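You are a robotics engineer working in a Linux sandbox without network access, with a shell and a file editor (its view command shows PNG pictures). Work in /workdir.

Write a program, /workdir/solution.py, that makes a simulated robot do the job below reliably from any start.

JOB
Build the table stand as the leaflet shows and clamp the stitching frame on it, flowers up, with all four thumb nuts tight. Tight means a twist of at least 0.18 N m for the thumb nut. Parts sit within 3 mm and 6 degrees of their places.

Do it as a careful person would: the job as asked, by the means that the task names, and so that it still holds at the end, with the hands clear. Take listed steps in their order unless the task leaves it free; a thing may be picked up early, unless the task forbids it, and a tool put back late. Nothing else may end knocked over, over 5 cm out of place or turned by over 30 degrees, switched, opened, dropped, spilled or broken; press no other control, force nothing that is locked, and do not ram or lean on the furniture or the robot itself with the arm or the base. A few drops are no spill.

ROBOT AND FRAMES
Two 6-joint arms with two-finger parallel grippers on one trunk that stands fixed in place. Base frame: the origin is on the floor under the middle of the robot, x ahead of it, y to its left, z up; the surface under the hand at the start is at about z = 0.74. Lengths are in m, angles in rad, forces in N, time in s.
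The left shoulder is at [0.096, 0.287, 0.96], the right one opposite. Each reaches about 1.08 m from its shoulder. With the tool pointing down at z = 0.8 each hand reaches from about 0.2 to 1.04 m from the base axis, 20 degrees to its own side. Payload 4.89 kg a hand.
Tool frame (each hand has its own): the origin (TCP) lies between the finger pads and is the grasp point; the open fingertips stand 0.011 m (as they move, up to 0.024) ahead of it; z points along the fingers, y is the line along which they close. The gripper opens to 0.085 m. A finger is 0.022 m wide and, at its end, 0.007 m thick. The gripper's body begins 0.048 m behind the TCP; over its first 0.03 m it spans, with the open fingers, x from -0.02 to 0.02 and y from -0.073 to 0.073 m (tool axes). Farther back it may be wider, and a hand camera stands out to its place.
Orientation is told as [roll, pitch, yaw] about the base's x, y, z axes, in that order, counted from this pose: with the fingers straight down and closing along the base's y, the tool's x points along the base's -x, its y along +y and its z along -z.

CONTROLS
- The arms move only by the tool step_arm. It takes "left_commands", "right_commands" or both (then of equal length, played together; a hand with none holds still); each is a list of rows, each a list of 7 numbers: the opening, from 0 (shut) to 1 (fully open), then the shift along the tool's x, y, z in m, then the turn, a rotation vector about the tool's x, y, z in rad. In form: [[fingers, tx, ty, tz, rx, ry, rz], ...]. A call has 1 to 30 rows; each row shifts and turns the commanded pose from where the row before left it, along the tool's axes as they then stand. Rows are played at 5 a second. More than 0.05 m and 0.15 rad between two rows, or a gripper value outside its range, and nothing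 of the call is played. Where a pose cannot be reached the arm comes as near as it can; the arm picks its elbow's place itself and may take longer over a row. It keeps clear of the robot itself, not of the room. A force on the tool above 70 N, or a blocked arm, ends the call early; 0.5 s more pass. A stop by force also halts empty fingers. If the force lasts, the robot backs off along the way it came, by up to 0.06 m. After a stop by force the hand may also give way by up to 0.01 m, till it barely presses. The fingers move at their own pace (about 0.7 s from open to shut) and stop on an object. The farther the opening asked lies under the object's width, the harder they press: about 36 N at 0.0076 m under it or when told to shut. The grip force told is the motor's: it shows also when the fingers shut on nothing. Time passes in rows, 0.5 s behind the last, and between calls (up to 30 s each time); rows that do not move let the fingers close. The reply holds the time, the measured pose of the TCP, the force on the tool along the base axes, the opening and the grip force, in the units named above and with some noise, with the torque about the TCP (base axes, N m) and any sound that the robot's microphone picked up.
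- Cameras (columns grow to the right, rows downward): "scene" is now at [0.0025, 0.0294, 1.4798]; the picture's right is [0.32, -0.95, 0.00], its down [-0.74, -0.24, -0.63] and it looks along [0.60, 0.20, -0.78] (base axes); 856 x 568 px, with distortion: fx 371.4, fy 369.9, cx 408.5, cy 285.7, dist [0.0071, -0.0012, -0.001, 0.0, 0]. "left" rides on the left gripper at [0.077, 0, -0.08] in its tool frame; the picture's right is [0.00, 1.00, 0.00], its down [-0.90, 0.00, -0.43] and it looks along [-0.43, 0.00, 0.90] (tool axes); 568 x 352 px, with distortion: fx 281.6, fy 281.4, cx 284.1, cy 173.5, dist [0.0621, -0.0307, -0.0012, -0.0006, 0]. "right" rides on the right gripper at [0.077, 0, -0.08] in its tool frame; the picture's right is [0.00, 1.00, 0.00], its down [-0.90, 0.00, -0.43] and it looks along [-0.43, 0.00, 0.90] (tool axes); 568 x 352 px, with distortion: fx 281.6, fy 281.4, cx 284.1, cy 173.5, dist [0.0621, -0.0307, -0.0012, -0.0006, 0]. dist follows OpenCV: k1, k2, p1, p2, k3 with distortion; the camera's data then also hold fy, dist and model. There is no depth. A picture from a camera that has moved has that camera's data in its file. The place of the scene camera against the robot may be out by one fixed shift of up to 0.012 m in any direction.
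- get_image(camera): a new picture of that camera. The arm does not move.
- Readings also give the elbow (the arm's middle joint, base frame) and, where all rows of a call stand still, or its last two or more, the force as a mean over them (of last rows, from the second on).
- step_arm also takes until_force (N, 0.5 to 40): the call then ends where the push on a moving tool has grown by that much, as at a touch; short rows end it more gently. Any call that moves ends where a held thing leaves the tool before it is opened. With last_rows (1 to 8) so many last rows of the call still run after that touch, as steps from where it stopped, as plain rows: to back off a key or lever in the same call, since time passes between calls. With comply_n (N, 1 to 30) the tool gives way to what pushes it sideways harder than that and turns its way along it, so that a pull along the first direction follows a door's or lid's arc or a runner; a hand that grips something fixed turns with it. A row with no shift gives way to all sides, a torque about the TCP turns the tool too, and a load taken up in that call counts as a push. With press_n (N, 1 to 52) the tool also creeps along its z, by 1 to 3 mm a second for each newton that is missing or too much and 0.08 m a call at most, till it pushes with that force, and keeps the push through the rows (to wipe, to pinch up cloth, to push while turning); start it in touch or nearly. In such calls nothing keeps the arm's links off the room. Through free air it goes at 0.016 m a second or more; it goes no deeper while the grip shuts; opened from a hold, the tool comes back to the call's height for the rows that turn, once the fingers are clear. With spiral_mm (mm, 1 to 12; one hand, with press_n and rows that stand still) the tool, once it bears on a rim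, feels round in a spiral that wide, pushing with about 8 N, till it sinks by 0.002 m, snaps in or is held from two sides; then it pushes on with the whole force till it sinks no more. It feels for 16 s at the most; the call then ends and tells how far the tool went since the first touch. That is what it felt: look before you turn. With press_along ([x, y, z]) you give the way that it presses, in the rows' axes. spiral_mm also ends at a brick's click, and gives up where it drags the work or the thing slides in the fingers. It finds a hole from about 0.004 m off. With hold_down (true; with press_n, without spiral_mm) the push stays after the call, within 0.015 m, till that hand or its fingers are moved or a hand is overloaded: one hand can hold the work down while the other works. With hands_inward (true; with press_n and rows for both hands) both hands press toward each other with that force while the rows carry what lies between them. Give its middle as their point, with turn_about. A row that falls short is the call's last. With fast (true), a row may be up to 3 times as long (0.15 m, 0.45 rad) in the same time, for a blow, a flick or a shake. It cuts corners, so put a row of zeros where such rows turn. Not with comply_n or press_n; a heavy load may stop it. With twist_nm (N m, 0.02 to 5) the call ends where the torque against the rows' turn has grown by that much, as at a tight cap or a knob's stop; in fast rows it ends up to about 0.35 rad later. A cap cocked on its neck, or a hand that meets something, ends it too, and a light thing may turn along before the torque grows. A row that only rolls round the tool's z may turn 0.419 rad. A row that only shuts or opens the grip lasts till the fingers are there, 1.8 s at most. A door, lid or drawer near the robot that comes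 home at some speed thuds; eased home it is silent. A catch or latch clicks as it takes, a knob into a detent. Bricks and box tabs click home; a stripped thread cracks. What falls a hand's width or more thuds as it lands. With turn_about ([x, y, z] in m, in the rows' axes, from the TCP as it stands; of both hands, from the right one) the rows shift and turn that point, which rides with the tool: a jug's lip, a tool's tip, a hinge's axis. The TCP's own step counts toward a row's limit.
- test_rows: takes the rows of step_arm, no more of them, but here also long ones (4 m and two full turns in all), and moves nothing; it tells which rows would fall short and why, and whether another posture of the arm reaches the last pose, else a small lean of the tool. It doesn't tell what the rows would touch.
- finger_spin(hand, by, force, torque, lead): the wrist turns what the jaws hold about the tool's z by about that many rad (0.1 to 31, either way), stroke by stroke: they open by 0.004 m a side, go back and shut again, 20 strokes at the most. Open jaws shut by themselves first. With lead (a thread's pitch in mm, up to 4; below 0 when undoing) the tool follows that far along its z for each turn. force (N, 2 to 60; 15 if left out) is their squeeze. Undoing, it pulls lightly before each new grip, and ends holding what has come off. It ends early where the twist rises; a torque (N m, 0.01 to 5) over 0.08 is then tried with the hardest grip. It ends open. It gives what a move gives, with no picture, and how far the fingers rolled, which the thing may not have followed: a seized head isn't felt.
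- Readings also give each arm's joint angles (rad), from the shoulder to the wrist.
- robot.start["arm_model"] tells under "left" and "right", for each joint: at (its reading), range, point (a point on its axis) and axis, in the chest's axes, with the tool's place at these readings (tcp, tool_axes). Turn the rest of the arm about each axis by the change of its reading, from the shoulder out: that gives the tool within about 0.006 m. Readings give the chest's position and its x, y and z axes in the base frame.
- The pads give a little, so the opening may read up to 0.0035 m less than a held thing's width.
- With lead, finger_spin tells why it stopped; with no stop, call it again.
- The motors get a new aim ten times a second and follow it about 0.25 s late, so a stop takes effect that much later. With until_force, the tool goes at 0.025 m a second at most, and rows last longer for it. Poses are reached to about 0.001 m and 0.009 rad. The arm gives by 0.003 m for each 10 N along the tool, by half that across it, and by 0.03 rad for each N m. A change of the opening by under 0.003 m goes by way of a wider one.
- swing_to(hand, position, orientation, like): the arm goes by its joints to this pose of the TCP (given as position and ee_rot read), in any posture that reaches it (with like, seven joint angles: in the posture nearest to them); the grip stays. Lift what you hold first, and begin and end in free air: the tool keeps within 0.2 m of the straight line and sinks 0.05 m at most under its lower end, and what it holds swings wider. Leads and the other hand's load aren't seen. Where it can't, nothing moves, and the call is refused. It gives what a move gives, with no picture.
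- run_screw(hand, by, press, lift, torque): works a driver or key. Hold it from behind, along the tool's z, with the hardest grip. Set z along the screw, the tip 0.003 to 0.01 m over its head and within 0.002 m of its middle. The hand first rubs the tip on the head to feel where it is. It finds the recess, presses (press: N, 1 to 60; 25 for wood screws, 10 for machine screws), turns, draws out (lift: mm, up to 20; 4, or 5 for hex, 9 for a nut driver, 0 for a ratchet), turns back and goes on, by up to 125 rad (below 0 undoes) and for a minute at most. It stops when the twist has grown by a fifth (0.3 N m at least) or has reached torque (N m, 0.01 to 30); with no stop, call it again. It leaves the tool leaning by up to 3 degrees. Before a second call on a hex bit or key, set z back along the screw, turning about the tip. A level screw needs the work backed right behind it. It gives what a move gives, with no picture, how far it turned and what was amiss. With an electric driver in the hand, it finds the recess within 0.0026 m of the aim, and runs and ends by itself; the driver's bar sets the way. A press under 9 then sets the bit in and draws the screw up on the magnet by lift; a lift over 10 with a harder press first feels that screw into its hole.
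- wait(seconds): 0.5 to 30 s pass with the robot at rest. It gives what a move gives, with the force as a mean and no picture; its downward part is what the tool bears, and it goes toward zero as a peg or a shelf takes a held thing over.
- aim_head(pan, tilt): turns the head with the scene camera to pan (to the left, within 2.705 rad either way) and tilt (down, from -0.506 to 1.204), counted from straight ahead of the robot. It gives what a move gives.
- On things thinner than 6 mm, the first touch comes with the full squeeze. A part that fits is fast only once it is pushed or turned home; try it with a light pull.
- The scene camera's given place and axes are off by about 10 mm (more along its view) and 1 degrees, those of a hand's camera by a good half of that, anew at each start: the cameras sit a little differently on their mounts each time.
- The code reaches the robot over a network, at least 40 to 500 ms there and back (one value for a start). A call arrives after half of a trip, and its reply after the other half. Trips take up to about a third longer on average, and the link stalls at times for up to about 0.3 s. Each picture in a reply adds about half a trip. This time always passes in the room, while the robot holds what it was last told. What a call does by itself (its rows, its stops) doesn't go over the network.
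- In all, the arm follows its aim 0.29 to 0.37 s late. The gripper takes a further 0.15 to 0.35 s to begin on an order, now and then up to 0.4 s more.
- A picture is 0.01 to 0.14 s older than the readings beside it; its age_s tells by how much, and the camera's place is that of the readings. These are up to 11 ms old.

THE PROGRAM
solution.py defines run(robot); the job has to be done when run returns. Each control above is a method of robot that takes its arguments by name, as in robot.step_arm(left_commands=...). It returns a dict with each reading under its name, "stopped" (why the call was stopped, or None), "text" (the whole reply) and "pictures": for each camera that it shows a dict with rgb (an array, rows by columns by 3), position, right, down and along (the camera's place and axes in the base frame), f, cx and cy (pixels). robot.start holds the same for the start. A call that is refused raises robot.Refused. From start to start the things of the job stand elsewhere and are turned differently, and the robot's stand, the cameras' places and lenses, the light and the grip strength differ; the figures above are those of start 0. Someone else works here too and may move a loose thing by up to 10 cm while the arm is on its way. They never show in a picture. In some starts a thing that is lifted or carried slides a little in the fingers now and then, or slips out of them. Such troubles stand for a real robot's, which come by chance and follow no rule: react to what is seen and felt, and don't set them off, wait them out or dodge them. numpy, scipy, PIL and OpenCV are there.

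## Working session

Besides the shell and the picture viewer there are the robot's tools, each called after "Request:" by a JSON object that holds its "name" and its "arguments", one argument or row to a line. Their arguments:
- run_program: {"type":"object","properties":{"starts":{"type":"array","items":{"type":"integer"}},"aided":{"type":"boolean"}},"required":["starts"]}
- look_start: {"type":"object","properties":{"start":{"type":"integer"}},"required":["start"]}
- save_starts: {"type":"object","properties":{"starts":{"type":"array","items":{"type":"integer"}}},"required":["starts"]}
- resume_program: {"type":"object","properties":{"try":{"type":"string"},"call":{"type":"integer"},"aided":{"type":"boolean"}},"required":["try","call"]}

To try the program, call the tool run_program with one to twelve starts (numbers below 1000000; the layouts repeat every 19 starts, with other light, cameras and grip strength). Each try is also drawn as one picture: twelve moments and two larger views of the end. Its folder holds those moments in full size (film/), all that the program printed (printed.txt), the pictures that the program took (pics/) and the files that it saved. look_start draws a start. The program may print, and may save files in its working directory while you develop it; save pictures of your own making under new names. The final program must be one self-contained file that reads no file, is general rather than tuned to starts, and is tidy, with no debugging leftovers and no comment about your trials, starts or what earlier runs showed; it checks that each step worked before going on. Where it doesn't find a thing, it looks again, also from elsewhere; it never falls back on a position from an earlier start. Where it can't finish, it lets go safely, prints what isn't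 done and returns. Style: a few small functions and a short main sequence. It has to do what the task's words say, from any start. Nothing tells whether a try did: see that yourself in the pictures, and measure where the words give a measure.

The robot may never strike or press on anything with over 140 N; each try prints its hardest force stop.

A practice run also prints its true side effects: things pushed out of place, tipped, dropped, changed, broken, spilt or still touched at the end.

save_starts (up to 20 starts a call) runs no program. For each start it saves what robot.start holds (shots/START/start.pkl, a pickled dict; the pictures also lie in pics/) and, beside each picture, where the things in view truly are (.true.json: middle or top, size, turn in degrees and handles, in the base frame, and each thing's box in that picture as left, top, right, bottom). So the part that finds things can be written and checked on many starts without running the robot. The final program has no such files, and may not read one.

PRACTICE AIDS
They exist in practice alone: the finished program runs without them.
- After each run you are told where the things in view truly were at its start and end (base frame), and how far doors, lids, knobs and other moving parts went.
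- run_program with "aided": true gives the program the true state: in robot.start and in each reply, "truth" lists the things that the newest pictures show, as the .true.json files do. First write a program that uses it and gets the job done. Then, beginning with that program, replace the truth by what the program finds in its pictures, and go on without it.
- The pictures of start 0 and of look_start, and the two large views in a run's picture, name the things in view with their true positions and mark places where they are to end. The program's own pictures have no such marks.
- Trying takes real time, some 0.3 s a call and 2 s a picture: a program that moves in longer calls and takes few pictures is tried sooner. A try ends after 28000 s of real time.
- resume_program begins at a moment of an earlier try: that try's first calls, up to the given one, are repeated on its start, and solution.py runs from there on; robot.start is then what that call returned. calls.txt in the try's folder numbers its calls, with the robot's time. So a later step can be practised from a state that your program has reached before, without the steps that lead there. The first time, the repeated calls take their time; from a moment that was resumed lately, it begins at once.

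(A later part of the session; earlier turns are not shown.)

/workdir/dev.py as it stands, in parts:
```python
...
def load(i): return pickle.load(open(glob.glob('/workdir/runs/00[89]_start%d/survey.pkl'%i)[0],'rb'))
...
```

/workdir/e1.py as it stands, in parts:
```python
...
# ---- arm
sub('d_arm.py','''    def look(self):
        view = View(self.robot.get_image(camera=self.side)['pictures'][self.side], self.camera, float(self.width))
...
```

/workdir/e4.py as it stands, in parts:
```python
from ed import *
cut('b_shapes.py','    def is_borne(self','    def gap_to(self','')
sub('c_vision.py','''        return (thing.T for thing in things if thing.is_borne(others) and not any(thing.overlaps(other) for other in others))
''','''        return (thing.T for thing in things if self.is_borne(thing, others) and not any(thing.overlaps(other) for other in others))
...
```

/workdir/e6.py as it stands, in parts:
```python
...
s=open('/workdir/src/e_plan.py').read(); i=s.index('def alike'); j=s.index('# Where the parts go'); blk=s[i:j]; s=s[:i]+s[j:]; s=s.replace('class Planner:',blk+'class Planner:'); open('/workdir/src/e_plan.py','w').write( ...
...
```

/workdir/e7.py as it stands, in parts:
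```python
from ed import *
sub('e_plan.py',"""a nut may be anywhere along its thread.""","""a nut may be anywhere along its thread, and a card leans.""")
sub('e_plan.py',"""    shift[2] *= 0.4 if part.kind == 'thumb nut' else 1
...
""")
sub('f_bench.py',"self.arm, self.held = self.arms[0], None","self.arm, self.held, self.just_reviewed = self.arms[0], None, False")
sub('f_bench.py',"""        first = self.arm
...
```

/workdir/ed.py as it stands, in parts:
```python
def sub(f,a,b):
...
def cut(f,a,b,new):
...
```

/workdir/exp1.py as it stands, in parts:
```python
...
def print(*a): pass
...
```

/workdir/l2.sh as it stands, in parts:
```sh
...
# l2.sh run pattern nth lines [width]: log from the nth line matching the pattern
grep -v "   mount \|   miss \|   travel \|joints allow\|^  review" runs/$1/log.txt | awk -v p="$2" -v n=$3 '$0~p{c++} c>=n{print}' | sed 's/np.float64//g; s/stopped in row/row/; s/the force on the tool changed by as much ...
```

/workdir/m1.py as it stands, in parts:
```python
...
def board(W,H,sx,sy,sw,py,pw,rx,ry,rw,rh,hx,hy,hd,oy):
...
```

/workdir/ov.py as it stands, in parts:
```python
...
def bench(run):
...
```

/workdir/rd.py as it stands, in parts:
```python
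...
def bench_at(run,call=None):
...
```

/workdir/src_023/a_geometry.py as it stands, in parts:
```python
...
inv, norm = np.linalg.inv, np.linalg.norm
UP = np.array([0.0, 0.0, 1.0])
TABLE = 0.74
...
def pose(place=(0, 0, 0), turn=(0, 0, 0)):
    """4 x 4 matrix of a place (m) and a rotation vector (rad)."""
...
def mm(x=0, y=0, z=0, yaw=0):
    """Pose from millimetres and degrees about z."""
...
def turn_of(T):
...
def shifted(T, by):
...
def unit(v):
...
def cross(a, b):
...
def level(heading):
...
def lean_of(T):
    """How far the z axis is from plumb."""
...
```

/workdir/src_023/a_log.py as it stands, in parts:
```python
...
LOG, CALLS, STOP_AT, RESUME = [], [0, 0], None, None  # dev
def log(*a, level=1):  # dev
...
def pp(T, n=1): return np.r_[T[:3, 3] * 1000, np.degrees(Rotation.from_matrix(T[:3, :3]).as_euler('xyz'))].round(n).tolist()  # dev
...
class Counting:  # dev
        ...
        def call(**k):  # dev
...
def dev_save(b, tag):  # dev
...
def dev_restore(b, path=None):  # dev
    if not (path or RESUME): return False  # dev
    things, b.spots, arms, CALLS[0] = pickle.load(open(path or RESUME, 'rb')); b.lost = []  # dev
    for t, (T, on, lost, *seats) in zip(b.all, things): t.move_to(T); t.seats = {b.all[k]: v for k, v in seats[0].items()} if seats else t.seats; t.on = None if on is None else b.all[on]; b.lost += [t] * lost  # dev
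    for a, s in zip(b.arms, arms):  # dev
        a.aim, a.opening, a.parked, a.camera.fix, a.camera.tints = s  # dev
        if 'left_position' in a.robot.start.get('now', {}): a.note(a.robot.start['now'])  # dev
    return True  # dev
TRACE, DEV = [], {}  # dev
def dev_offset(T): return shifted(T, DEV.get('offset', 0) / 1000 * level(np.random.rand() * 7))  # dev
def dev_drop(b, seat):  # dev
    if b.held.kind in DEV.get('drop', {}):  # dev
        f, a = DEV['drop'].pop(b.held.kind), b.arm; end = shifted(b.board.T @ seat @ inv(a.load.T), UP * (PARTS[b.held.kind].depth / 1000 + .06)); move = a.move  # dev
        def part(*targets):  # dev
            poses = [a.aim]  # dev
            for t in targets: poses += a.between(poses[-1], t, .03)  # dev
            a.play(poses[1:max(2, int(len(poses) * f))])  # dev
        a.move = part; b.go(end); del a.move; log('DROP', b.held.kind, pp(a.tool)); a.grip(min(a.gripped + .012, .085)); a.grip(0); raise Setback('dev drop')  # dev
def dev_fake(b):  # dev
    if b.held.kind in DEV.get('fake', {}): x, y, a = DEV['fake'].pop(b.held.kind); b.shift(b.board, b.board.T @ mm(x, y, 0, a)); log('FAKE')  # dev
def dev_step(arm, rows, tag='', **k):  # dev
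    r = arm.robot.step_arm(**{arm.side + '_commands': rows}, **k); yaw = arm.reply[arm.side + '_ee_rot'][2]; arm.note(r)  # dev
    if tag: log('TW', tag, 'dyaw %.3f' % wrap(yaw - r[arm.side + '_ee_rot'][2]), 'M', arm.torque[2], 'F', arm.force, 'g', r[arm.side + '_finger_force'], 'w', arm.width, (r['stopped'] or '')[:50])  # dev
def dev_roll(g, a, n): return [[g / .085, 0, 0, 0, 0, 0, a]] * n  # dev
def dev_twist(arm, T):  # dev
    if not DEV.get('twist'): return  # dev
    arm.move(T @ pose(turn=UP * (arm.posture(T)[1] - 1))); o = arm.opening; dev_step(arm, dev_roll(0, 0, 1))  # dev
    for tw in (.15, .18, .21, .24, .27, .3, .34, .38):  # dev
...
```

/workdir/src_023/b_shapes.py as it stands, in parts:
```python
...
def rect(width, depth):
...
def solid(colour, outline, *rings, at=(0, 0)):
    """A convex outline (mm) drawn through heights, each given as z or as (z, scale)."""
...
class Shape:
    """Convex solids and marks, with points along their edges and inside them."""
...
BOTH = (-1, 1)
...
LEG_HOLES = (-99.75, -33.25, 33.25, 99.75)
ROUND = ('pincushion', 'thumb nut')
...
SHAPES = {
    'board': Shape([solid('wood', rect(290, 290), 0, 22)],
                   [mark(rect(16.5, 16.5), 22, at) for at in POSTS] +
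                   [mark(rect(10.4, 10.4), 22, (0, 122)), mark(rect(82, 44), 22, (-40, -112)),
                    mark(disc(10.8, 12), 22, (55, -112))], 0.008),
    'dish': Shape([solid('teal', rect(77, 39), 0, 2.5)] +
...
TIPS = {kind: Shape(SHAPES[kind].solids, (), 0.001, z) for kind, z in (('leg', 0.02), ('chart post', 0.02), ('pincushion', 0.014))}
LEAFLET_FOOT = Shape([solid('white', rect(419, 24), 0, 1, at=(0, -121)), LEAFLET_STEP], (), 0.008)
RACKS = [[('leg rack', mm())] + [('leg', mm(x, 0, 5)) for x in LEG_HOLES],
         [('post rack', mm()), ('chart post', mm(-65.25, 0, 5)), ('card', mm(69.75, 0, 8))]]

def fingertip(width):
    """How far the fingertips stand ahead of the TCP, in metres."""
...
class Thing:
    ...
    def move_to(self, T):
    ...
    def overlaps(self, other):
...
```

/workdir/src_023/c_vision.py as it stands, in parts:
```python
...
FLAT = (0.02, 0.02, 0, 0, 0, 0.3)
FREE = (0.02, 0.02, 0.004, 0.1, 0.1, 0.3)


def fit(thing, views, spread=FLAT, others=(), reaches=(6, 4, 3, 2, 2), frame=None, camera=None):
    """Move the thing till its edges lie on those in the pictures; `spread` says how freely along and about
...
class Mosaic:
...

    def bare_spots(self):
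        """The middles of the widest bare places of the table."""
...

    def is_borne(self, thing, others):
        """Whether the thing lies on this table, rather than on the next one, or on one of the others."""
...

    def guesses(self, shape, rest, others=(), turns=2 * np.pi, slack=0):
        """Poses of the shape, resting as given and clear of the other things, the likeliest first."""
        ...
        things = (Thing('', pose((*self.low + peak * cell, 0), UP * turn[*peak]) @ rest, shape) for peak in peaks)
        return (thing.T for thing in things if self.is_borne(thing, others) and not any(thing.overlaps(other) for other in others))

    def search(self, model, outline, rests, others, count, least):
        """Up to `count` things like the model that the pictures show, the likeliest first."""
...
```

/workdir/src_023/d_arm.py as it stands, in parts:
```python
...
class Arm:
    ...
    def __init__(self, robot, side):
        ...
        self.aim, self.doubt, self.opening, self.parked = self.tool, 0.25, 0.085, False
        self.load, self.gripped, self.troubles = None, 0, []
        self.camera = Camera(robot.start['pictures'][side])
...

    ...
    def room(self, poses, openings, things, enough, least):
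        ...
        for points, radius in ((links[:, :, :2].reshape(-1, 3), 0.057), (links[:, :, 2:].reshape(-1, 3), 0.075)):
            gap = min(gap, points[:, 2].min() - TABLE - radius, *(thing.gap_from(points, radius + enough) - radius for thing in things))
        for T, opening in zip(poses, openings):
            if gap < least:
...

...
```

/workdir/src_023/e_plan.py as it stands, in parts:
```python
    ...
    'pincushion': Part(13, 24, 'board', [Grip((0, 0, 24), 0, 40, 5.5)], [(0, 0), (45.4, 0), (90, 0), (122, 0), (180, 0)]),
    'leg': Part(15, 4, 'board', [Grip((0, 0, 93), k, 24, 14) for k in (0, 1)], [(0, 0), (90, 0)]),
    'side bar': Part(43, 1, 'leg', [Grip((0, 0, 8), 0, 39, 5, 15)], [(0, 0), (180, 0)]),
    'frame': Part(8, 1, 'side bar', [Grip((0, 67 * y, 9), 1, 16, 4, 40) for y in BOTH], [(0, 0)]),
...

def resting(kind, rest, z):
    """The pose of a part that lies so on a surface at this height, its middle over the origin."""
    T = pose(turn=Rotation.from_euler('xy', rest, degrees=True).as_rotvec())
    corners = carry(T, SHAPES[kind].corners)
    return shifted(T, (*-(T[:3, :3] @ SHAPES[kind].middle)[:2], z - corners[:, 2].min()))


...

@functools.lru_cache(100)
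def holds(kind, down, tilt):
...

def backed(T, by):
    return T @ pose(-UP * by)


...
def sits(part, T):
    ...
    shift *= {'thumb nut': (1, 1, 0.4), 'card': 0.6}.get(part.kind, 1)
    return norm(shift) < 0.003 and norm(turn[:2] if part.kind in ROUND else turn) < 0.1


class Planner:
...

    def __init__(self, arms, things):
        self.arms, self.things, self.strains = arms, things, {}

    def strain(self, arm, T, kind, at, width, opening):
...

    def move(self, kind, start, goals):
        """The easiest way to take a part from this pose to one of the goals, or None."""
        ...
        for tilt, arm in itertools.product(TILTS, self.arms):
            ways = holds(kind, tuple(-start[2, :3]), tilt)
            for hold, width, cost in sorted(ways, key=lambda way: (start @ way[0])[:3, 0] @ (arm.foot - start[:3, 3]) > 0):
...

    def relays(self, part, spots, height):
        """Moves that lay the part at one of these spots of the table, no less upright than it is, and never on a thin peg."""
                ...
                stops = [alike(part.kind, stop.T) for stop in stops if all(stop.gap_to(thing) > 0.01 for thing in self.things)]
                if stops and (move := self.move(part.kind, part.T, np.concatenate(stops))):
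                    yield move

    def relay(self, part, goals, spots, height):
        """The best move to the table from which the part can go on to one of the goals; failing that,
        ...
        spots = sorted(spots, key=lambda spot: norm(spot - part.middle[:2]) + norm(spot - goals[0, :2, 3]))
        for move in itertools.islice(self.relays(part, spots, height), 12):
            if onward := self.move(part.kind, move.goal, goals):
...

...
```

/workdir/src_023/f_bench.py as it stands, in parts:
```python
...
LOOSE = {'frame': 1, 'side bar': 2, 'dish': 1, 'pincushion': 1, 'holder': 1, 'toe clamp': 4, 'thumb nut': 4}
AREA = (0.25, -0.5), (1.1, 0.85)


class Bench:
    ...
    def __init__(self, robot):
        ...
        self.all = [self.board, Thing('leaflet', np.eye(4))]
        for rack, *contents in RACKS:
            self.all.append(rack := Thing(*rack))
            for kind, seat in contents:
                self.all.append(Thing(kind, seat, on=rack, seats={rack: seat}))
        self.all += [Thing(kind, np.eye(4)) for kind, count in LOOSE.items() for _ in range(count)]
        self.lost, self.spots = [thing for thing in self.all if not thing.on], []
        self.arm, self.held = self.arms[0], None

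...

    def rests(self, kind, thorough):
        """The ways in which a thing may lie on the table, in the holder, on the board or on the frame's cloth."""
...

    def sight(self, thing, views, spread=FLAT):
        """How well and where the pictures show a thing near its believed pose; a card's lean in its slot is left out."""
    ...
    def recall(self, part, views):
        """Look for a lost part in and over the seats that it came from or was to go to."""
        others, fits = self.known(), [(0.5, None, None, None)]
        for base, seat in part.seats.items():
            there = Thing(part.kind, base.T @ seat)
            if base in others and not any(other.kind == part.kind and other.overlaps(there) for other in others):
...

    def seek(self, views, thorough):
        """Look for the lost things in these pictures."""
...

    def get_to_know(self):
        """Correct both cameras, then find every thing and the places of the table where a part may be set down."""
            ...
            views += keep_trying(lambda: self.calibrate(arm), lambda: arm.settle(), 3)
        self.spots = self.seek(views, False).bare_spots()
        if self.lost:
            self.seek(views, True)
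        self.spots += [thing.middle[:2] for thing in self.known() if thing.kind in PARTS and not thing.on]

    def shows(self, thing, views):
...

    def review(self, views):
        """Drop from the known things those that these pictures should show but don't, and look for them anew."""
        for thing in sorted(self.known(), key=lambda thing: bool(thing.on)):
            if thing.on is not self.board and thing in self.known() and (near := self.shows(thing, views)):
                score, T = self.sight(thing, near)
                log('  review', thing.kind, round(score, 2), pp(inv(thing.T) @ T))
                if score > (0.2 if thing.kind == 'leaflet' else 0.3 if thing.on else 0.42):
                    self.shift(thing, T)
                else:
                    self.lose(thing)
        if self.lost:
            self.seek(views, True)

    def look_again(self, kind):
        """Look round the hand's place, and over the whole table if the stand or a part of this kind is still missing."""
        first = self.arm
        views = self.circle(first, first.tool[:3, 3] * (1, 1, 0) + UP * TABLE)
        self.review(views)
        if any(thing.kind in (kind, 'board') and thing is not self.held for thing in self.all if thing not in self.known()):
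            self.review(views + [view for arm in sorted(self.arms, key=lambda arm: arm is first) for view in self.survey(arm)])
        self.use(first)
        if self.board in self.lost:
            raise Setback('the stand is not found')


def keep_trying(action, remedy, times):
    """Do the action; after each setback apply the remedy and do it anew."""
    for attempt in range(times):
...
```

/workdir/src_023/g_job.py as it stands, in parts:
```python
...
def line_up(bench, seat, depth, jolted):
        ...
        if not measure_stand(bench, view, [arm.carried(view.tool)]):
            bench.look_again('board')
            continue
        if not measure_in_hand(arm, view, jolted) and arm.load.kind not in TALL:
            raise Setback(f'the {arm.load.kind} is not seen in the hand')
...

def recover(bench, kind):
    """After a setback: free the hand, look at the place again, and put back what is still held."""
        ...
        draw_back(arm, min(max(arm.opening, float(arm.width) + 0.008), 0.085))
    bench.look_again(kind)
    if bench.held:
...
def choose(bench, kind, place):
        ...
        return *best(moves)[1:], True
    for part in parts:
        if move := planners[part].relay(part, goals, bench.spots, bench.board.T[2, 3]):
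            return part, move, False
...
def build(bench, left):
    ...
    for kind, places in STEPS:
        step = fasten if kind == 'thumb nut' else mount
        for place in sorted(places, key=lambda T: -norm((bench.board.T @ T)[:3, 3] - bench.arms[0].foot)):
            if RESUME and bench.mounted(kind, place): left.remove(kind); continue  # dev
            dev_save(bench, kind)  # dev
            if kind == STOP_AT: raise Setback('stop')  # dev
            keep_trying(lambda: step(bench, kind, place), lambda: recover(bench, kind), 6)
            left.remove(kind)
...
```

```bash
cd /workdir; export OMP_NUM_THREADS=1 OPENBLAS_NUM_THREADS=1
cat > e8.py <<'E'
from ed import *
sub('b_shapes.py',"RACKS = [[","""# What stands on the next table and at this one's far end, from this table's right edge.
SURROUNDINGS = Shape([solid('any', rect(2000, 500), 0, z, at=(0, y)) for y, z in ((-340, 115), (1240, 70))], (), 0.1)
RACKS = [[""")
sub('d_arm.py',"self.load, self.gripped, self.troubles = None, 0, []","self.load, self.gripped, self.troubles, self.surroundings = None, 0, [], []")
sub('d_arm.py',"""            gap = min(gap, points[:, 2].min() - TABLE - radius, *(thing.gap_from(points, radius + enough) - radius for thing in things))
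""","""            gaps = [thing.gap_from(points, radius + enough) for thing in [*things, *self.surroundings]]
            gap = min(gap, min([points[:, 2].min() - TABLE, *gaps]) - radius)
""")
sub('c_vision.py',"""    def bare_spots(self):""","""    def right_edge(self):
        \"\"\"The y at which the table ends.\"\"\"
        return self.low[1] + self.CELL * np.argmax((self.plane(TABLE)['table'] > 80).sum(0) > 50)

    def bare_spots(self):""")
cut('c_vision.py',"    def is_borne(","    def guesses(",'''    def can_lie(self, thing, others):
        """Whether the thing is clear of the others, and borne by one of them or by this table rather than the next one."""
        low, high = np.maximum((np.array([thing.low[:2] - 0.04, thing.high[:2] + 0.04]) - self.low) / self.CELL, 0).astype(int)
        table = self.plane(TABLE)['table'][low[0]:high[0], low[1]:high[1]] > 80
        under = thing.skin[thing.skin[:, 2] < thing.low[2] + 0.004] - 0.006 * UP
        borne = thing.low[2] < TABLE + 0.012 and table.sum() > 50 or any(other.gap_from(under, 0.01) < 0.003 for other in others)
        return borne and thing.low[2] > TABLE - 0.008 and not any(thing.overlaps(other) for other in others)

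''')
sub('c_vision.py',"if self.is_borne(thing, others) and not any(thing.overlaps(other) for other in others))","if self.can_lie(thing, others))")
cut('c_vision.py',"    def search(",None,'''    def search(self, model, outline, rests, others, count, least, leaning=False):
        """Fits of the model to the pictures, with their likeness, till `count` good ones are among them."""
        spins = [model.kind in ROUND and lean_of(rest) < 0.1 for rest in rests]
        guesses = [self.guesses(outline, rest, others, 1e-3 if spin else 2 * np.pi) for rest, spin in zip(rests, spins)]
        spread, reaches = LEANING if leaning else FLAT, (12, 8, 6, 4, 3, 2)[1 if leaning else 3 * (outline is model.shape):]
        found = []
        for rank in range(2 if leaning else 2 * count + 10):
            for T, spin in zip((next(guess, None) for guess in guesses), spins):
                if T is not None:
                    middle = pose(Thing('', T, outline).middle)
                    views = best_views(Thing('', T, model.shape), self.views, others, 5 - leaning)
                    for half_turn in (0, np.pi)[:2 - spin]:
                        thing = Thing(model.kind, middle @ pose(turn=UP * half_turn) @ inv(middle) @ T, model.shape)
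                        fit(thing, views, spread, others, reaches)
                        if not leaning or self.can_lie(thing, others):
                            found.append((likeness(thing, views, others) / (1 + 0.06 * leaning), thing))
            if rank > count - 2 * leaning and len(distinct(found, min(least + 0.12, SURE))) >= count:
                break
        log('  search', model.kind, len(rests), rank, [(round(s, 2), pp(t.T, 0)) for s, t in distinct(found, 0.3)[:count + 1]])
        return found


def distinct(found, least):
    """Of fits with their likeness, the good ones that do not overlap a better one, the best first."""
    kept = []
    for score, thing in sorted(found, key=lambda pair: -pair[0]):
        if score > least and not any(thing.overlaps(other) for _, other in kept):
            kept.append((score, thing))
    return kept
''')
sub('c_vision.py',"FREE = (0.02, 0.02, 0.004, 0.1, 0.1, 0.3)\n","FREE = (0.02, 0.02, 0.004, 0.1, 0.1, 0.3)\nLEANING = (0.02, 0.02, 0.01, 0.15, 0.15, 0.3)\nLIKELY, SURE = 0.45, 0.68\n")
sub('e_plan.py','''def resting(kind, rest, z):
    """The pose of a part that lies so on a surface at this height, its middle over the origin."""
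    T = pose(turn=Rotation.from_euler('xy', rest, degrees=True).as_rotvec())
''','''def resting(kind, rest, z, lean=(0, 0, 0)):
    """The pose of a part that lies so on a surface at this height, its middle over the origin."""
    T = pose(turn=lean) @ pose(turn=Rotation.from_euler('xy', rest, degrees=True).as_rotvec())
''')
sub('e_plan.py',"[Grip((0, 0, 8), 0, 39, 5, 15)], [(0, 0), (180, 0)])","[Grip((0, 0, 8), 0, 39, 5, 15)], [(0, 0), (0, 90), (0, -90), (180, 0)])")
cut('f_bench.py',"    def rests(","    def sight(",'''    def rests(self, kind, dropped=False, leans=((0, 0, 0),)):
        """The ways in which a thing may lie on the table or in the holder; once dropped, also on the board or up on the stand."""
        dropped &= kind in PARTS
        ways = PARTS[kind].rests if dropped or kind == 'pincushion' else [(0, 0)]
        heights = [0, 0.022, 0.127][:1 + dropped * (1 + any(thing.kind == 'side bar' and thing.on for thing in self.all))]
        places = [*itertools.product(ways, heights, leans)] + [((0, 0), 0.007, (0, 0, 0))] * (kind == 'pincushion')
        return [resting(kind, way, self.board.T[2, 3] + height, lean) for way, height, lean in places]

''')
sub('f_bench.py','''        """Look for a lost part in and over the seats that it came from or was to go to."""
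        others, fits = self.known(), [(0.5, None, None, None)]
        for base, seat in part.seats.items():
''','''        """Look for a lost part in and over the free seats that parts of its kind come from or go to."""
        others, fits = self.known(), [(0.5, None, None, None)]
        seats = [(self.board, seat) for seat in dict(STEPS).get(part.kind, ()) if part.was_taken]
        for base, seat in seats + [thing.home for thing in self.all if thing.kind == part.kind and thing.home]:
''')
cut('f_bench.py',"    def seek(","    def get_to_know(",'''    def seek(self, views, dropped=False, least=LIKELY, around=None):
        """Look for the lost things in these pictures; around a given place, also for parts that lean on something."""
        mosaic = Mosaic(views, *AREA)
        near = None if around is None else Mosaic(views, around[:2] - 0.26, around[:2] + 0.26)
        for kind in dict.fromkeys(thing.kind for thing in self.all if thing in self.lost):
            for thing in [thing for thing in self.lost if thing.kind == kind]:
                self.recall(thing, views)
            if lost := [thing for thing in self.lost if thing.kind == kind]:
                model, others = self.whole(lost[0]), self.known()
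                outline, enough = (LEAFLET_FOOT, 0.25) if kind == 'leaflet' else (SHAPES[kind], least)
                found = mosaic.search(model, outline, self.rests(kind, dropped), others, len(lost), enough)
                if near and kind in PARTS:
                    found += near.search(model, outline, self.rests(kind, True, LEANS), others, len(lost), SURE, True)
                for thing, (_, seen) in zip(lost, distinct(found, enough)):
                    self.found(thing, seen.T)
        return mosaic

''')
sub('f_bench.py','''        self.spots = self.seek(views, False).bare_spots()
        if self.lost:
            self.seek(views, True)
        self.spots += [thing.middle[:2] for thing in self.known() if thing.kind in PARTS and not thing.on]
''','''        mosaic = self.seek(views)
        self.seek(views, True, 0.5)
        self.spots = mosaic.bare_spots() + [thing.middle[:2] for thing in self.known() if thing.kind in PARTS and not thing.on]
        for arm in self.arms:
            arm.surroundings = [Thing('surroundings', pose((0.7, mosaic.right_edge(), TABLE)), SURROUNDINGS)]
''')
sub('f_bench.py',"AREA = (0.25, -0.5), (1.1, 0.85)\n","""AREA = (0.25, -0.5), (1.1, 0.85)
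LEANS = [(a, b, 0) for a, b in itertools.product((0, -0.2, 0.2, -0.55, 0.55), repeat=2) if abs(a) + abs(b) < 0.6]
""")
E
python e8.py; grep -n "seats" src/*.py
```

```text
src/a_log.py:26:    pickle.dump(([(t.T, t.on and b.all.index(t.on), t in b.lost, {b.all.index(k): v for k, v in t.seats.items()}) for t in b.all], b.spots, [(a.aim, a.opening, a.parked, a.camera.fix, a.camera.tints) for a in b.arms], CALLS[0]), open('st/%04d.pkl' % CALLS[0], 'wb'))  # dev
src/a_log.py:30:    for t, (T, on, lost, *seats) in zip(b.all, things): t.move_to(T); t.seats = {b.all[k]: v for k, v in seats[0].items()} if seats else t.seats; t.on = None if on is None else b.all[on]; b.lost += [t] * lost  # dev
src/b_shapes.py:159:    """Something in the room: where it is believed to be, what it rides on, and its seats on other things."""
src/b_shapes.py:161:    def __init__(self, kind, T, shape=None, on=None, seats=None):
src/b_shapes.py:162:        self.kind, self.shape, self.on, self.seats = kind, shape or SHAPES[kind], on, seats or {}
src/f_bench.py:20:                self.all.append(Thing(kind, seat, on=rack, seats={rack: seat}))
src/f_bench.py:143:        """Look for a lost part in and over the free seats that parts of its kind come from or go to."""
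src/f_bench.py:145:        seats = [(self.board, seat) for seat in dict(STEPS).get(part.kind, ()) if part.was_taken]
src/f_bench.py:146:        for base, seat in seats + [thing.home for thing in self.all if thing.kind == part.kind and thing.home]:
src/g_job.py:269:    part.seats = {**part.seats, bench.board: seat}
```

```bash
cd /workdir; export OMP_NUM_THREADS=1 OPENBLAS_NUM_THREADS=1; cat > e9.py <<'E'
from ed import *
sub('b_shapes.py','''where it is believed to be, what it rides on, and its seats on other things."""

    def __init__(self, kind, T, shape=None, on=None, seats=None):
        self.kind, self.shape, self.on, self.seats = kind, shape or SHAPES[kind], on, seats or {}
''','''where it is believed to be, and what it rides on."""

    def __init__(self, kind, T, shape=None, on=None):
        self.kind, self.shape, self.on = kind, shape or SHAPES[kind], on
''')
sub('b_shapes.py',"""RACKS = [[('leg rack', mm())] + [('leg', mm(x, 0, 5)) for x in LEG_HOLES],
         [('post rack', mm()), ('chart post', mm(-65.25, 0, 5)), ('card', mm(69.75, 0, 8))]]""","""RACKS = {'leg rack': [('leg', mm(x, 0, 5)) for x in LEG_HOLES],
         'post rack': [('chart post', mm(-65.25, 0, 5)), ('card', mm(69.75, 0, 8))]}""")
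sub('f_bench.py',"""        for rack, *contents in RACKS:
            self.all.append(rack := Thing(*rack))
            for kind, seat in contents:
                self.all.append(Thing(kind, seat, on=rack, seats={rack: seat}))
""","""        for name, contents in RACKS.items():
            rack = Thing(name, np.eye(4))
            self.all += [rack] + [Thing(kind, seat, on=rack) for kind, seat in contents]
""")
sub('f_bench.py',"""        seats = [(self.board, seat) for seat in dict(STEPS).get(part.kind, ()) if part.was_taken]
        for base, seat in seats + [thing.home for thing in self.all if thing.kind == part.kind and thing.home]:
            there = Thing(part.kind, base.T @ seat)
            if base in others and not any(""","""        seats = [(base, seat) for base in others for kind, seat in RACKS.get(base.kind, ()) if kind == part.kind]
        for base, seat in seats + [(self.board, seat) for seat in dict(STEPS).get(part.kind, ())]:
            there = Thing(part.kind, base.T @ seat)
            if base in others and not any(""")
sub('f_bench.py',"""            for thing in [thing for thing in self.lost if thing.kind == kind]:
                self.recall""","""            for thing in [thing for thing in self.lost if thing.kind == kind and dropped]:
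                self.recall""")
sub('g_job.py',"    part.seats = {**part.seats, bench.board: seat}\n","")
sub('a_log.py',", {b.all.index(k): v for k, v in t.seats.items()})",")")
sub('a_log.py'," t.seats = {b.all[k]: v for k, v in seats[0].items()} if seats else t.seats;","")
cut('f_bench.py',"    def review(","def keep_trying(",'''    def review(self, views):
        """Drop from the known things those that these pictures should show but don't, and take up those that they clearly show."""
        for thing in sorted(self.known(), key=lambda thing: bool(thing.on)):
            if thing.on is not self.board and thing in self.known() and (near := self.shows(thing, views)):
                score, T = self.sight(thing, near)
                log('  review', thing.kind, round(score, 2), pp(inv(thing.T) @ T))
                if score > (0.2 if thing.kind == 'leaflet' else 0.3 if thing.on else 0.42):
                    self.shift(thing, T)
                else:
                    self.lose(thing)
        self.seek(views, True, SURE)

    def look_again(self):
        """Look round the hand's place, and over the whole table if something is still missing."""
        first, place = self.arm, self.arm.tool[:3, 3] * (1, 1, 0) + UP * TABLE
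        views = self.circle(first, place)
        self.review(views)
        if self.lost:
            views += [view for arm in sorted(self.arms, key=lambda arm: arm is first) for view in self.survey(arm)]
            self.review(views)
            self.seek(views, True, 0.5, place)
        self.use(first)
        if self.board in self.lost:
            raise Setback('the stand is not found')


''')
sub('g_job.py',"bench.look_again('board')","bench.look_again()")
sub('g_job.py',"bench.look_again(kind)","bench.look_again()")
sub('g_job.py',"def recover(bench, kind):","def recover(bench):")
sub('g_job.py',"lambda: recover(bench, kind)","lambda: recover(bench)")
sub('a_log.py',"a.move = part; b.go(end); del a.move; log(","a.move = part\n        try: b.go(end)  # dev\n        finally: del a.move  # dev\n        log(")
sub('a_log.py',"        a.move = part\n","        a.move = part  # dev\n")
sub('a_log.py',"CALLS[0]), open('st/%04d.pkl'","CALLS[0], b.arm.surroundings and b.arm.surroundings[0].T), open('st/%04d.pkl'")
sub('a_log.py',"things, b.spots, arms, CALLS[0] = pickle.load(open(path or RESUME, 'rb')); b.lost = []","things, b.spots, arms, CALLS[0], *edge = pickle.load(open(path or RESUME, 'rb')); b.lost = []")
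sub('a_log.py',"        a.aim, a.opening, a.parked, a.camera.fix, a.camera.tints = s  # dev\n","        a.aim, a.opening, a.parked, a.camera.fix, a.camera.tints = s; a.surroundings = [Thing('s', T, SURROUNDINGS) for T in edge if len(T)]  # dev\n")
E
python e9.py; cat > t28.py <<'E'
from t26 import *
import dev
CASES['107']=('023_start107','leg',None,None,(825,38,772))
class O:
    def write(s,t): sys.stdout.write(t.replace('np.float64','').replace('.0,',','))
    def flush(s): pass
def L(*a,level=1):
    if 'review' not in a[0]: print(*a,file=O())
dev.log=L
for key in sys.argv[1:]:
    b,part,views,truth=case(key); t0=time.time(); print('==',key)
    b.review(views[:4]); print('lost',[t.kind for t in b.lost],round(time.time()-t0))
    if b.lost: b.review(views); print('lost',[t.kind for t in b.lost],round(time.time()-t0)); b.seek(views,True,.5,truth+.05)
    print('lost',[t.kind for t in b.lost],round(time.time()-t0),[(t.middle-truth)*1000 for t in b.known() if t.kind==part.kind and norm(t.middle-truth)<.05])
    dev.LOG.append(0); os.makedirs('st',exist_ok=True); dev.CALLS[:]=[int(key),0,0]; dev.dev_save(b,''); dev.LOG.pop()
E
python t28.py 102 105 > v/a.txt 2>&1 & python t28.py 106 108 > v/b.txt 2>&1; wait; cat v/a.txt v/b.txt | cut -c1-200
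```

```text
/workdir/src/f_bench.py:170: UserWarning: Gimbal lock detected. Setting third angle to zero since it is not possible to uniquely determine all angles.
  found = mosaic.search(model, outline, self.rests(kind, dropped), others, len(lost), enough)
== 102
  recall side bar board 0.16 [5.1, 3, -3, -3.7, -0.7, 0.0]
  search side bar 12 11 [(0.45, [606, 416, 761, 0, 0, -175.0]), (0.38, [747, 168, 886, 80, -90, 0.0])]
lost ['side bar'] 25
  recall side bar board 0.16 [5.1, 3, -3, -3.7, -0.7, 0.0]
  search side bar 12 11 [(0.56, [607, 418, 781, 180, 0, -0.0]), (0.44, [403, 576, 781, -4, 90, 0.0])]
lost ['side bar'] 56
  recall side bar board 0.16 [5.1, 3, -3, -3.7, -0.7, 0.0]
  search side bar 12 11 [(0.56, [607, 418, 781, 180, 0, -0.0]), (0.44, [403, 576, 781, -4, 90, 0.0])]
  search side bar 156 0 [(0.77, [607, 417, 758, 9, 1, 180.0]), (0.62, [421, 578, 787, 118, 83, -58.0])]
lost [] 168 [array([ 0.2 , -0.69, -0.98])]
==== call 102 cpu 168 real 1797917567
== 105
  recall chart post post rack 0.31 [-1.5, -1.5, 16.1, 4.2, 4.9, 1.4]
  recall chart post board 0.18 [-3.1, 5.1, 19.1, -2.5, 1.7, 0.1]
  search chart post 3 11 [(0.48, [602, 201, 769, 90, 0, 1.0]), (0.39, [754, 205, 769, 90, 0, 89.0])]
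lost ['chart post'] 11
  recall chart post post rack 0.11 [-1, -0.4, 13.6, 4.6, 7.7, 2.7]
  recall chart post board 0.18 [-3, 4.8, 19.1, -2.5, 1.7, 0.1]
  search chart post 3 11 [(0.49, [409, -128, 747, 90, 0, -0.0]), (0.42, [754, 205, 769, 90, 0, 89.0])]
lost ['chart post'] 25
  recall chart post post rack 0.11 [-1, -0.4, 13.6, 4.6, 7.7, 2.7]
  recall chart post board 0.18 [-3, 4.8, 19.1, -2.5, 1.7, 0.1]
  search chart post 3 11 [(0.49, [409, -128, 747, 90, 0, -0.0]), (0.42, [754, 205, 769, 90, 0, 89.0])]
  search chart post 39 0 [(0.76, [760, 207, 785, 104, -0, 88.0]), (0.32, [709, 177, 923, 106, 17, 176.0])]
lost [] 60 [array([ 0.4 ,  1.1 , -0.64])]
==== call 105 cpu 228 real 1797917630
/workdir/src/f_bench.py:170: UserWarning: Gimbal lock detected. Setting third angle to zero since it is not possible to uniquely determine all angles.
  found = mosaic.search(model, outline, self.rests(kind, dropped), others, len(lost), enough)
== 106
  search leaflet 1 11 []
  recall side bar board 0.13 [-0.6, -13, 8.5, 4.5, -25.5, 0.0]
  recall side bar board 0.17 [0.8, -4.8, 16.9, -0.2, -11.5, -0.4]
  search side bar 8 11 [(0.46, [745, 200, 759, -176, -90, 0.0]), (0.39, [766, 181, 759, -177, -90, 0.0])]
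  recall thumb nut board 0.0 [0, 0, 0, 0, 0, -0.0]
  recall thumb nut board 0.06 [-0.9, 1.7, -5.1, -3.7, -2.4, 5.6]
  recall thumb nut board 0.0 [-0, 0, 0, 0, 0, -0.0]
  recall thumb nut board 0.07 [3.4, -0.9, -3, -3, 2, 3.5]
  search thumb nut 6 11 []
lost ['side bar', 'thumb nut'] 28
  recall side bar board 0.29 [10.9, -0.2, 7.8, -1.5, -20, 0.0]
  recall side bar board 0.16 [0.7, -4.5, 16.7, 0.6, -11.5, -0.6]
  search side bar 8 11 [(0.53, [382, 524, 781, 173, 90, 0.0]), (0.5, [759, 201, 759, 180, 0, 5.0])]
  recall thumb nut board 0.02 [-11.4, 4.2, 2.7, -0, -0.4, -3.0]
  recall thumb nut board 0.06 [-1.7, 1.6, 2.7, -7.7, 2.1, 8.6]
  recall thumb nut board 0.09 [-2.7, -1.9, 10.2, -1.9, 0.2, 1.2]
  recall thumb nut board 0.06 [-1.8, -0.5, 1.9, -2.3, 5.1, -25.5]
  search thumb nut 6 2 [(0.75, [505, -232, 739, 0, 0, 13.0])]
lost ['side bar'] 55
  recall side bar board 0.29 [10.9, -0.2, 7.8, -1.5, -20, 0.0]
  recall side bar board 0.16 [0.7, -4.5, 16.7, 0.6, -11.5, -0.6]
  search side bar 8 11 [(0.53, [382, 524, 781, 173, 90, 0.0]), (0.5, [759, 201, 759, 180, 0, 5.0])]
  search side bar 104 0 [(0.79, [763, 201, 752, 0, -42, 3.0]), (0.48, [733, 198, 782, -179, -81, -1.0])]
lost [] 143 [array([ 0.54,  1.4 , -0.51])]
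==== call 106 cpu 143 real 1797917542
== 108
  search leg rack 1 11 []
  recall frame board 0.78 [0.1, -3.1, 1.7, -1.6, 0.1, -0.3]
  recall toe clamp board 0.21 [0.4, 6.1, 9.7, 32, 4.2, 4.5]
  recall toe clamp board 0.34 [2.2, 1.9, -1.1, 6.6, 6.1, 0.2]
  recall toe clamp board 0.47 [-1.9, 4.8, 25.6, 21.3, -5.5, -2.2]
  recall toe clamp board 0.57 [-5.1, -5.2, 5.5, -16.6, -0.9, -3.1]
  search toe clamp 15 11 [(0.52, [563, 42, 761, 0, 0, 35.0]), (0.48, [787, 349, 782, 180, 0, -89.0])]
  recall thumb nut board 0.05 [-2.3, 2.6, 6.5, -4.1, -3, -2.7]
  recall thumb nut board 0.04 [7, 3.5, 10.3, -2.9, 0.3, 1.5]
  recall thumb nut board 0.04 [-4.1, -5.5, 4.7, -0.3, -1, 4.0]
  recall thumb nut board 0.0 [-0, 0, 0, 0, 0, 0.0]
  search thumb nut 9 11 [(0.31, [807, 54, 778, 180, 0, -1.0]), (0.3, [690, -17, 752, 90, 0, -175.0])]
lost ['leg rack', 'toe clamp', 'thumb nut'] 41
  search leg rack 1 2 [(0.89, [758, -95, 739, 0, 0, 92.0])]
  recall toe clamp board 0.3 [-1.6, -2.6, -7.2, -4.2, 7.8, 6.6]
  recall toe clamp board 0.23 [-0.3, 4.5, -3.8, 11.2, 5.8, -10.2]
  recall toe clamp board 0.23 [4.6, 11.9, 8, 22, -16.8, -7.4]
  recall toe clamp board 0.33 [1.8, -1.4, -7.1, -17.3, 7.2, 3.8]
  search toe clamp 15 2 [(0.74, [684, 42, 739, 0, 0, -90.0]), (0.4, [935, 69, 761, 0, 0, 5.0])]
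  recall thumb nut board 0.05 [-4.1, -4.2, -4, -7, 0.8, 0.8]
  recall thumb nut board 0.07 [4.5, 3.8, 7.4, -1.4, -1.2, 31.2]
  recall thumb nut board 0.04 [-2.4, -3.9, -0.3, 2, -1.1, -9.5]
  recall thumb nut board 0.07 [2.1, 1.2, 10.8, -2.9, 1.2, 3.9]
  search thumb nut 9 2 [(0.71, [620, 32, 739, 0, 0, -8.0]), (0.34, [561, -184, 778, 180, 0, 6.0])]
lost [] 82
lost [] 82 [array([ 0.5 ,  1.07, -0.9 ])]
==== call 108 cpu 224 real 1797917626
```

```bash
cd /workdir; export OMP_NUM_THREADS=1 OPENBLAS_NUM_THREADS=1; cat > e10.py <<'E'
from ed import *
sub('e_plan.py',"[Grip((0, 0, 8), 0, 39, 5, 15)], [(0, 0), (0, 90), (0, -90), (180, 0)])","[Grip((0, y, 8), 0, 39, 5, 15, abs(y) / 50) for y in (0, -45, 45)], [(0, 0), (180, 0)])")
sub('e_plan.py',"[Grip((0, 0, 93), k, 24, 14) for k in (0, 1)]","[Grip((0, 0, z), k, 24, 14, 0, z < 90) for z in (93, 55) for k in (0, 1)]")
cut('e_plan.py',"@functools.lru_cache(100)","def backed(",'''def finger_axes(kind, grip, down):
    """The ways, in the part's frame, in which a tool that points about down can take this grip."""
    axes = [np.eye(3)[grip.axis]]
    if kind in ROUND:
        axes = [level(np.arctan2(down[0], -down[1]) + a) for a in np.arange(12 if abs(down[2]) > 0.95 else 1) * np.pi / 12]
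    for y in (sign * axis for axis in axes for sign in BOTH if abs(axis @ down) < 0.75):
        z = unit(down - y * (down @ y))
        nearest = np.eye(3)[np.argmax(abs(z))] * np.sign(z[np.argmax(abs(z))])
        z = nearest if nearest @ z > 0.97 else z
        yield np.c_[np.cross(y, z), y, z]


@functools.lru_cache(100)
def holds(kind, down, tilt, cramped):
    """Tool poses, in the part's frame, that grip it; each with its width and its cost. Cramped ones are shallow and off centre."""
    found, sine = [], abs(np.sin(tilt))
    for grip in PARTS[kind].grips:
        most = (np.max((1000 * SHAPES[kind].corners - grip.point) @ down) - 2.5 - 11 * sine) / np.cos(tilt)
        bites = set(np.minimum((grip.bite, grip.bite - 7 * sine), most) - 3 * cramped)
        for axes, bite, aside in itertools.product(finger_axes(kind, grip, np.array(down)), bites, (-6, 6) if cramped else (0,)):
            T = pose((grip.point + axes[:, 0] * (grip.offset + aside)) / 1000)
            T[:3, :3] = axes
            hold = T @ pose(turn=(0, tilt, 0)) @ pose(UP * (bite / 1000 - fingertip(grip.width / 1000)))
            found.append((hold, grip.width / 1000, grip.cost + 0.5 * (kind in TIPS and not shows_tip(SHAPES[kind], hold))))
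    return found


''')
sub('e_plan.py','''    def __init__(self, arms, things):
        self.arms, self.things, self.strains = arms, things, {}
''','''    def __init__(self, arms, things, cramped=False):
        self.arms, self.things, self.cramped, self.strains = arms, things, cramped, {}
''')
sub('e_plan.py',"ways = holds(kind, tuple(-start[2, :3]), tilt)","ways = holds(kind, tuple(-start[2, :3]), tilt, cramped)")
sub('e_plan.py',"def move(self, kind, start, goals):","def move(self, kind, start, goals, cramped=False):")
sub('e_plan.py','''    def __init__(self, arms, things, cramped=False):
        self.arms, self.things, self.cramped, self.strains = arms, things, cramped, {}
''','''    def __init__(self, arms, things):
        self.arms, self.things, self.strains = arms, things, {}
''')
sub('e_plan.py',"def relays(self, part, spots, height):","def relays(self, part, spots, height, cramped):")
sub('e_plan.py',"self.move(part.kind, part.T, np.concatenate(stops))","self.move(part.kind, part.T, np.concatenate(stops), cramped)")
sub('e_plan.py',"def relay(self, part, goals, spots, height):","def relay(self, part, goals, spots, height, cramped):")
sub('e_plan.py',"self.relays(part, spots, height)","self.relays(part, spots, height, cramped)")
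sub('g_job.py','''    for part in parts:
        if move := planners[part].relay(part, goals, bench.spots, bench.board.T[2, 3]):''','''    for cramped, part in itertools.product((False, True), parts):
        if move := planners[part].relay(part, goals, bench.spots, bench.board.T[2, 3], cramped):''')
sub('c_vision.py',"for rank in range(2 if leaning else 2 * count + 10):","for rank in range(2 if leaning else count + 2 + (count + 8) // len(rests)):")
sub('f_bench.py',"self.arm, self.held = self.arms[0], None","self.arm, self.held, self.begun = self.arms[0], None, {}")
sub('f_bench.py',"for seat in dict(STEPS).get(part.kind, ())]","for seat in self.begun.get(part.kind, ())]")
sub('g_job.py',"        step = fasten if kind == 'thumb nut' else mount\n","        step, bench.begun[kind] = fasten if kind == 'thumb nut' else mount, places\n")
E
python e10.py; cat > t29.py <<'E'
from t26 import *
import dev
show=lambda m,p:'%s%.1f/%d,%d'%(m.arm.side[0].upper(),m.cost,np.degrees(lean_of(p.T@m.hold)),np.degrees(lean_of(m.goal@m.hold)))
def chain(b,kind,part):
    g=[g for g in dict(STEPS)[kind] if not b.mounted(kind,g)][0]; t0=time.time(); line=[]
    for t in b.known():
        if t.kind==kind and t is not part and t.on is not b.board: t.kind='x'+kind
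    for _ in range(4):
        try: p,m,direct=choose(b,kind,g)
        except Setback: line.append('NONE'); break
        line.append(show(m,p)+str(pp(inv(m.hold),0))); p.move_to(m.goal)
        if direct: break
    for t in b.all: t.kind=t.kind.lstrip('x')
    return line,round(time.time()-t0)
if __name__=='__main__':
  for key in sys.argv[1:]:
    if key=='101':
        b=bench_at('runs/023_start101',400); kind='thumb nut'; truth=np.array([.631,.036,.745])
        part=min((t for t in b.all if t.kind==kind and t.on is not b.board),key=lambda t:norm(t.middle-truth)); part.move_to(mm(631,36,739)); b.lost=[]
    else:
        run,kind,a,z,truth=CASES[key]; b=bench_at('runs/'+run); dev_restore(b,'st/%04d.pkl'%int(key))
        part=min((t for t in b.known() if t.kind==kind),key=lambda t:norm(t.middle-np.array(truth)/1000))
    print(key,*chain(b,kind,part),flush=True)
E
python t29.py 102 105 101 > v/a.txt 2>&1 & python t29.py 106 108 > v/b.txt 2>&1; wait; cat v/a.txt v/b.txt | cut -c1-300
```

```text
102 ['L0.1/9,0[-15.0, -0.0, 26.0, 180.0, 0.0, -90.0]'] 0
105 ['L1.1/0,14[108.0, 0.0, -6.0, -76.0, 0.0, 90.0]', 'L2.2/54,35[60.0, 0.0, 117.0, -145.0, 0.0, 90.0]'] 5
101 ['L0.8/17,18[9.0, 0.0, 32.0, 162.0, 0.0, -90.0]', 'L0.3/0,0[0.0, 0.0, 29.0, 180.0, 0.0, 90.0]'] 24
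106 ['NONE'] 7
108 ['L0.0/1,0[-40.0, -67.0, 29.0, 180.0, 0.0, 0.0]'] 0
```

```bash
cd /workdir; cat > t30.py <<'E'
import glob,re
sc={}
for f in sorted(glob.glob('runs/0[12][0-9]_start*/log.txt')):
    if int(f[5:8])<18: continue
    kind=None; seq=[]
    def flush():
        if kind in('leg','chart post','card') and seq:
            if any(s[0]=='s' and abs(float(s[1:]))>3 for s in seq) or any(s[0]=='h' and float(s[1:])<.4 for s in seq): print(f[5:-8],kind,' '.join(seq[:14]))
            sc.setdefault(kind,[]).append(float([s for s in seq if s[0]=='h'][0][1:]))
    for l in open(f):
        m=re.match(r'(dish|pincushion|leg|side bar|frame|toe clamp|thumb nut|chart post|card) \[',l)
        if m: flush(); kind=m[1]; seq=[]
        elif l.startswith('  in hand'): seq.append('h'+l.split()[2])
        elif l.startswith('    slide'): seq.append('s'+l.split()[1])
        elif l.startswith('SETBACK') and seq: seq.append('!'+l[8:30].strip().replace(' ','_'))
    flush()
import numpy as np
for k,v in sc.items(): print(k,len(v),np.percentile(v,[0,5,25,50,75]))
E
python t30.py
```

```text
018_start50 leg h0.63 s4.9 h0.68 s0.4
018_start52 leg h0.59 s30.2 h0.75 s0.0 h0.62 s-2.4 h0.67 s-0.2 h0.7 s-0.6
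020_start48 leg h0.45 s10.1 h0.58 s-0.1
020_start48 leg h0.7 s-3.3 h0.68 s2.2
022_start48 leg h0.15 !the_leg_slipped_out
022_start52 leg h0.61 s15.9 h0.71 s0.7
023_start102 leg h0.61 s3.4 h0.71 s0.2
023_start102 leg h0.54 s17.2 h0.7 s0.7
023_start107 leg h0.5 s54.3 h0.18 s43.5 h0.17 s36.1 h0.26 s0.3 h0.29 s-0.1 h0.25 s0.0 h0.29 s0.1
023_start2 card h0.71 s5.6 h0.72 s-0.2
leg 128 [0.15 0.54 0.63 0.69 0.72]
chart post 17 [0.58  0.652 0.71  0.73  0.8  ]
card 17 [0.45  0.506 0.69  0.71  0.76 ]
```

```bash
cd /workdir; export OMP_NUM_THREADS=1 OPENBLAS_NUM_THREADS=1; cat > e11.py <<'E'
from ed import *
sub('g_job.py',"""    for _ in range(4):
        before = arm.load.T
""","""    for attempt in range(4):
        before = arm.load.T
""")
sub('g_job.py',"and arm.load.kind not in TALL:","and (attempt or arm.load.kind not in TALL):")
sub('e_plan.py',"norm(turn[:2] if part.kind in ROUND else turn) < 0.1","norm(turn[:2] if part.kind in (*ROUND, 'leg') else turn) < 0.1")
cut('a_log.py',"def dev_drop(","def dev_fake(",'''def dev_drop(b, seat):  # dev
    if DEV.get('drop', {}).get(b.held.kind) and (f := DEV['drop'][b.held.kind].pop(0)) >= 0:  # dev
        a = b.arm; end = shifted(b.board.T @ seat @ inv(a.load.T), UP * (PARTS[b.held.kind].depth / 1000 + .06))  # dev
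        def part(*targets):  # dev
            poses = [a.aim]  # dev
            for t in targets: poses += a.between(poses[-1], t)  # dev
            k = int(len(poses) * f); poses = (poses + poses[-1:] * 5)[1:k + 5][:30]; rows = []  # dev
            for i, T in enumerate(poses): step, a.aim = inv(a.aim) @ T, T; rows.append(np.round([(a.gripped + .008) / .085 * (i >= k), *step[:3, 3], *turn_of(step)], 7).tolist())  # dev
            a.call('step_arm', **{a.side + '_commands': rows})  # dev
        a.move = part  # dev
        try: b.go(end)  # dev
        finally: del a.move  # dev
        log('DROP', b.held.kind, pp(a.tool)); a.grip(0); raise Setback('dev drop')  # dev
def dev_truth(b):  # dev
    for t in b.arm.robot.get_image(camera='scene').get('truth', []):  # dev
        if (d := min((norm(k.middle - t['centre']) for k in b.known() if k.kind.split()[-1] in t['name']), default=1)) > .005: log('TRUTH', round(d * 1000), t)  # dev
''')
sub('g_job.py',"if kind == STOP_AT: raise","if kind in (STOP_AT, DEV.get('stop')): raise")
sub('g_job.py',"    bench.look_again()\n    if bench.held:\n        set_down","    bench.look_again()\n    dev_truth(bench); dev_save(bench, '')  # dev\n    if bench.held:\n        set_down")
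E
python e11.py; python - <<'E'
import json,glob
f=glob.glob('/workdir/shots/0/pics/*scene*.true.json')[0]; print(json.load(open(f))['things'][:2])
E
python t5.py 0 1 2 3 4 5 6 7 8 > v/a.txt 2>&1 & python t5.py 9 10 11 12 13 14 15 16 17 18 > v/b.txt 2>&1; wait; cat v/a.txt v/b.txt
```

```text
[{'name': 'stand board', 'centre': [0.631, 0.26, 0.751], 'size': [0.29, 0.29, 0.022], 'yaw': -90.0, 'tilt': 0, 'foot_top_z': [0.74, 0.762], 'box': [325, 215, 467, 324]}, {'name': 'stand leg', 'centre': [0.7, 0.043, 0.819], 'size': [0.024, 0.024, 0.148], 'yaw': -93.0, 'tilt': 0, 'foot_top_z': [0.745, 0.893], 'box': [482, 223, 499, 266]}]
0 dish pinc leg bar fram clam nut post card t 15
1 dish pinc via(L1.4/55,35 89) R1.4/64,26 leg bar fram clam L1.1/12,12 nut post card t 48
2 dish pinc leg bar fram clam nut via(L1.6/45,45 89) via(R1.7/63,26 0) L0.3 post card t 26
3 dish pinc L0.8 leg bar fram clam nut post card t 19
4 dish pinc leg bar fram clam R0.8 nut post card t 16
5 dish L0.7 pinc leg bar via(L0.6 0) L0.3 fram clam L1.0/17,18 nut post card t 15
6 dish pinc R0.8 leg bar fram clam L0.8/12,12 nut post card t 20
7 dish L0.7 pinc R1.0/24,24 leg bar fram clam nut post card t 21
8 dish pinc R0.7 leg bar fram clam nut post card t 17
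9 dish L0.7 pinc L0.8 leg bar fram clam nut post card t 20
10 dish pinc R0.9 leg bar fram clam nut post card L0.9/17,18 t 15
11 dish L0.7 pinc R0.7 leg bar fram clam nut post card t 16
12 dish pinc leg bar fram clam L1.0/17,18 nut post L0.7/12,12 card t 18
13 dish L0.7 pinc R2.0/17,17 leg R0.7/17,17 bar fram clam L1.0/12,12 via(L1.5/17,18 0) L0.6 nut via(L0.8/12,11 0) L0.3 post L0.9/17,17 card L1.2/34,34 t 43
14 dish L0.7 pinc R1.0/6,6 leg bar fram clam L0.8/6,6 L1.2/24,25 nut post card t 18
15 dish pinc L1.0/24,25 leg bar fram clam nut post card t 16
16 dish pinc L0.7 leg bar fram clam via(R0.7/6,6 0) L0.3 nut post card t 20
17 dish L0.9 pinc leg bar fram clam L1.2/24,25 nut post card t 22
18 dish pinc L1.6/44,45 leg bar fram clam nut NONE post card t 16
```

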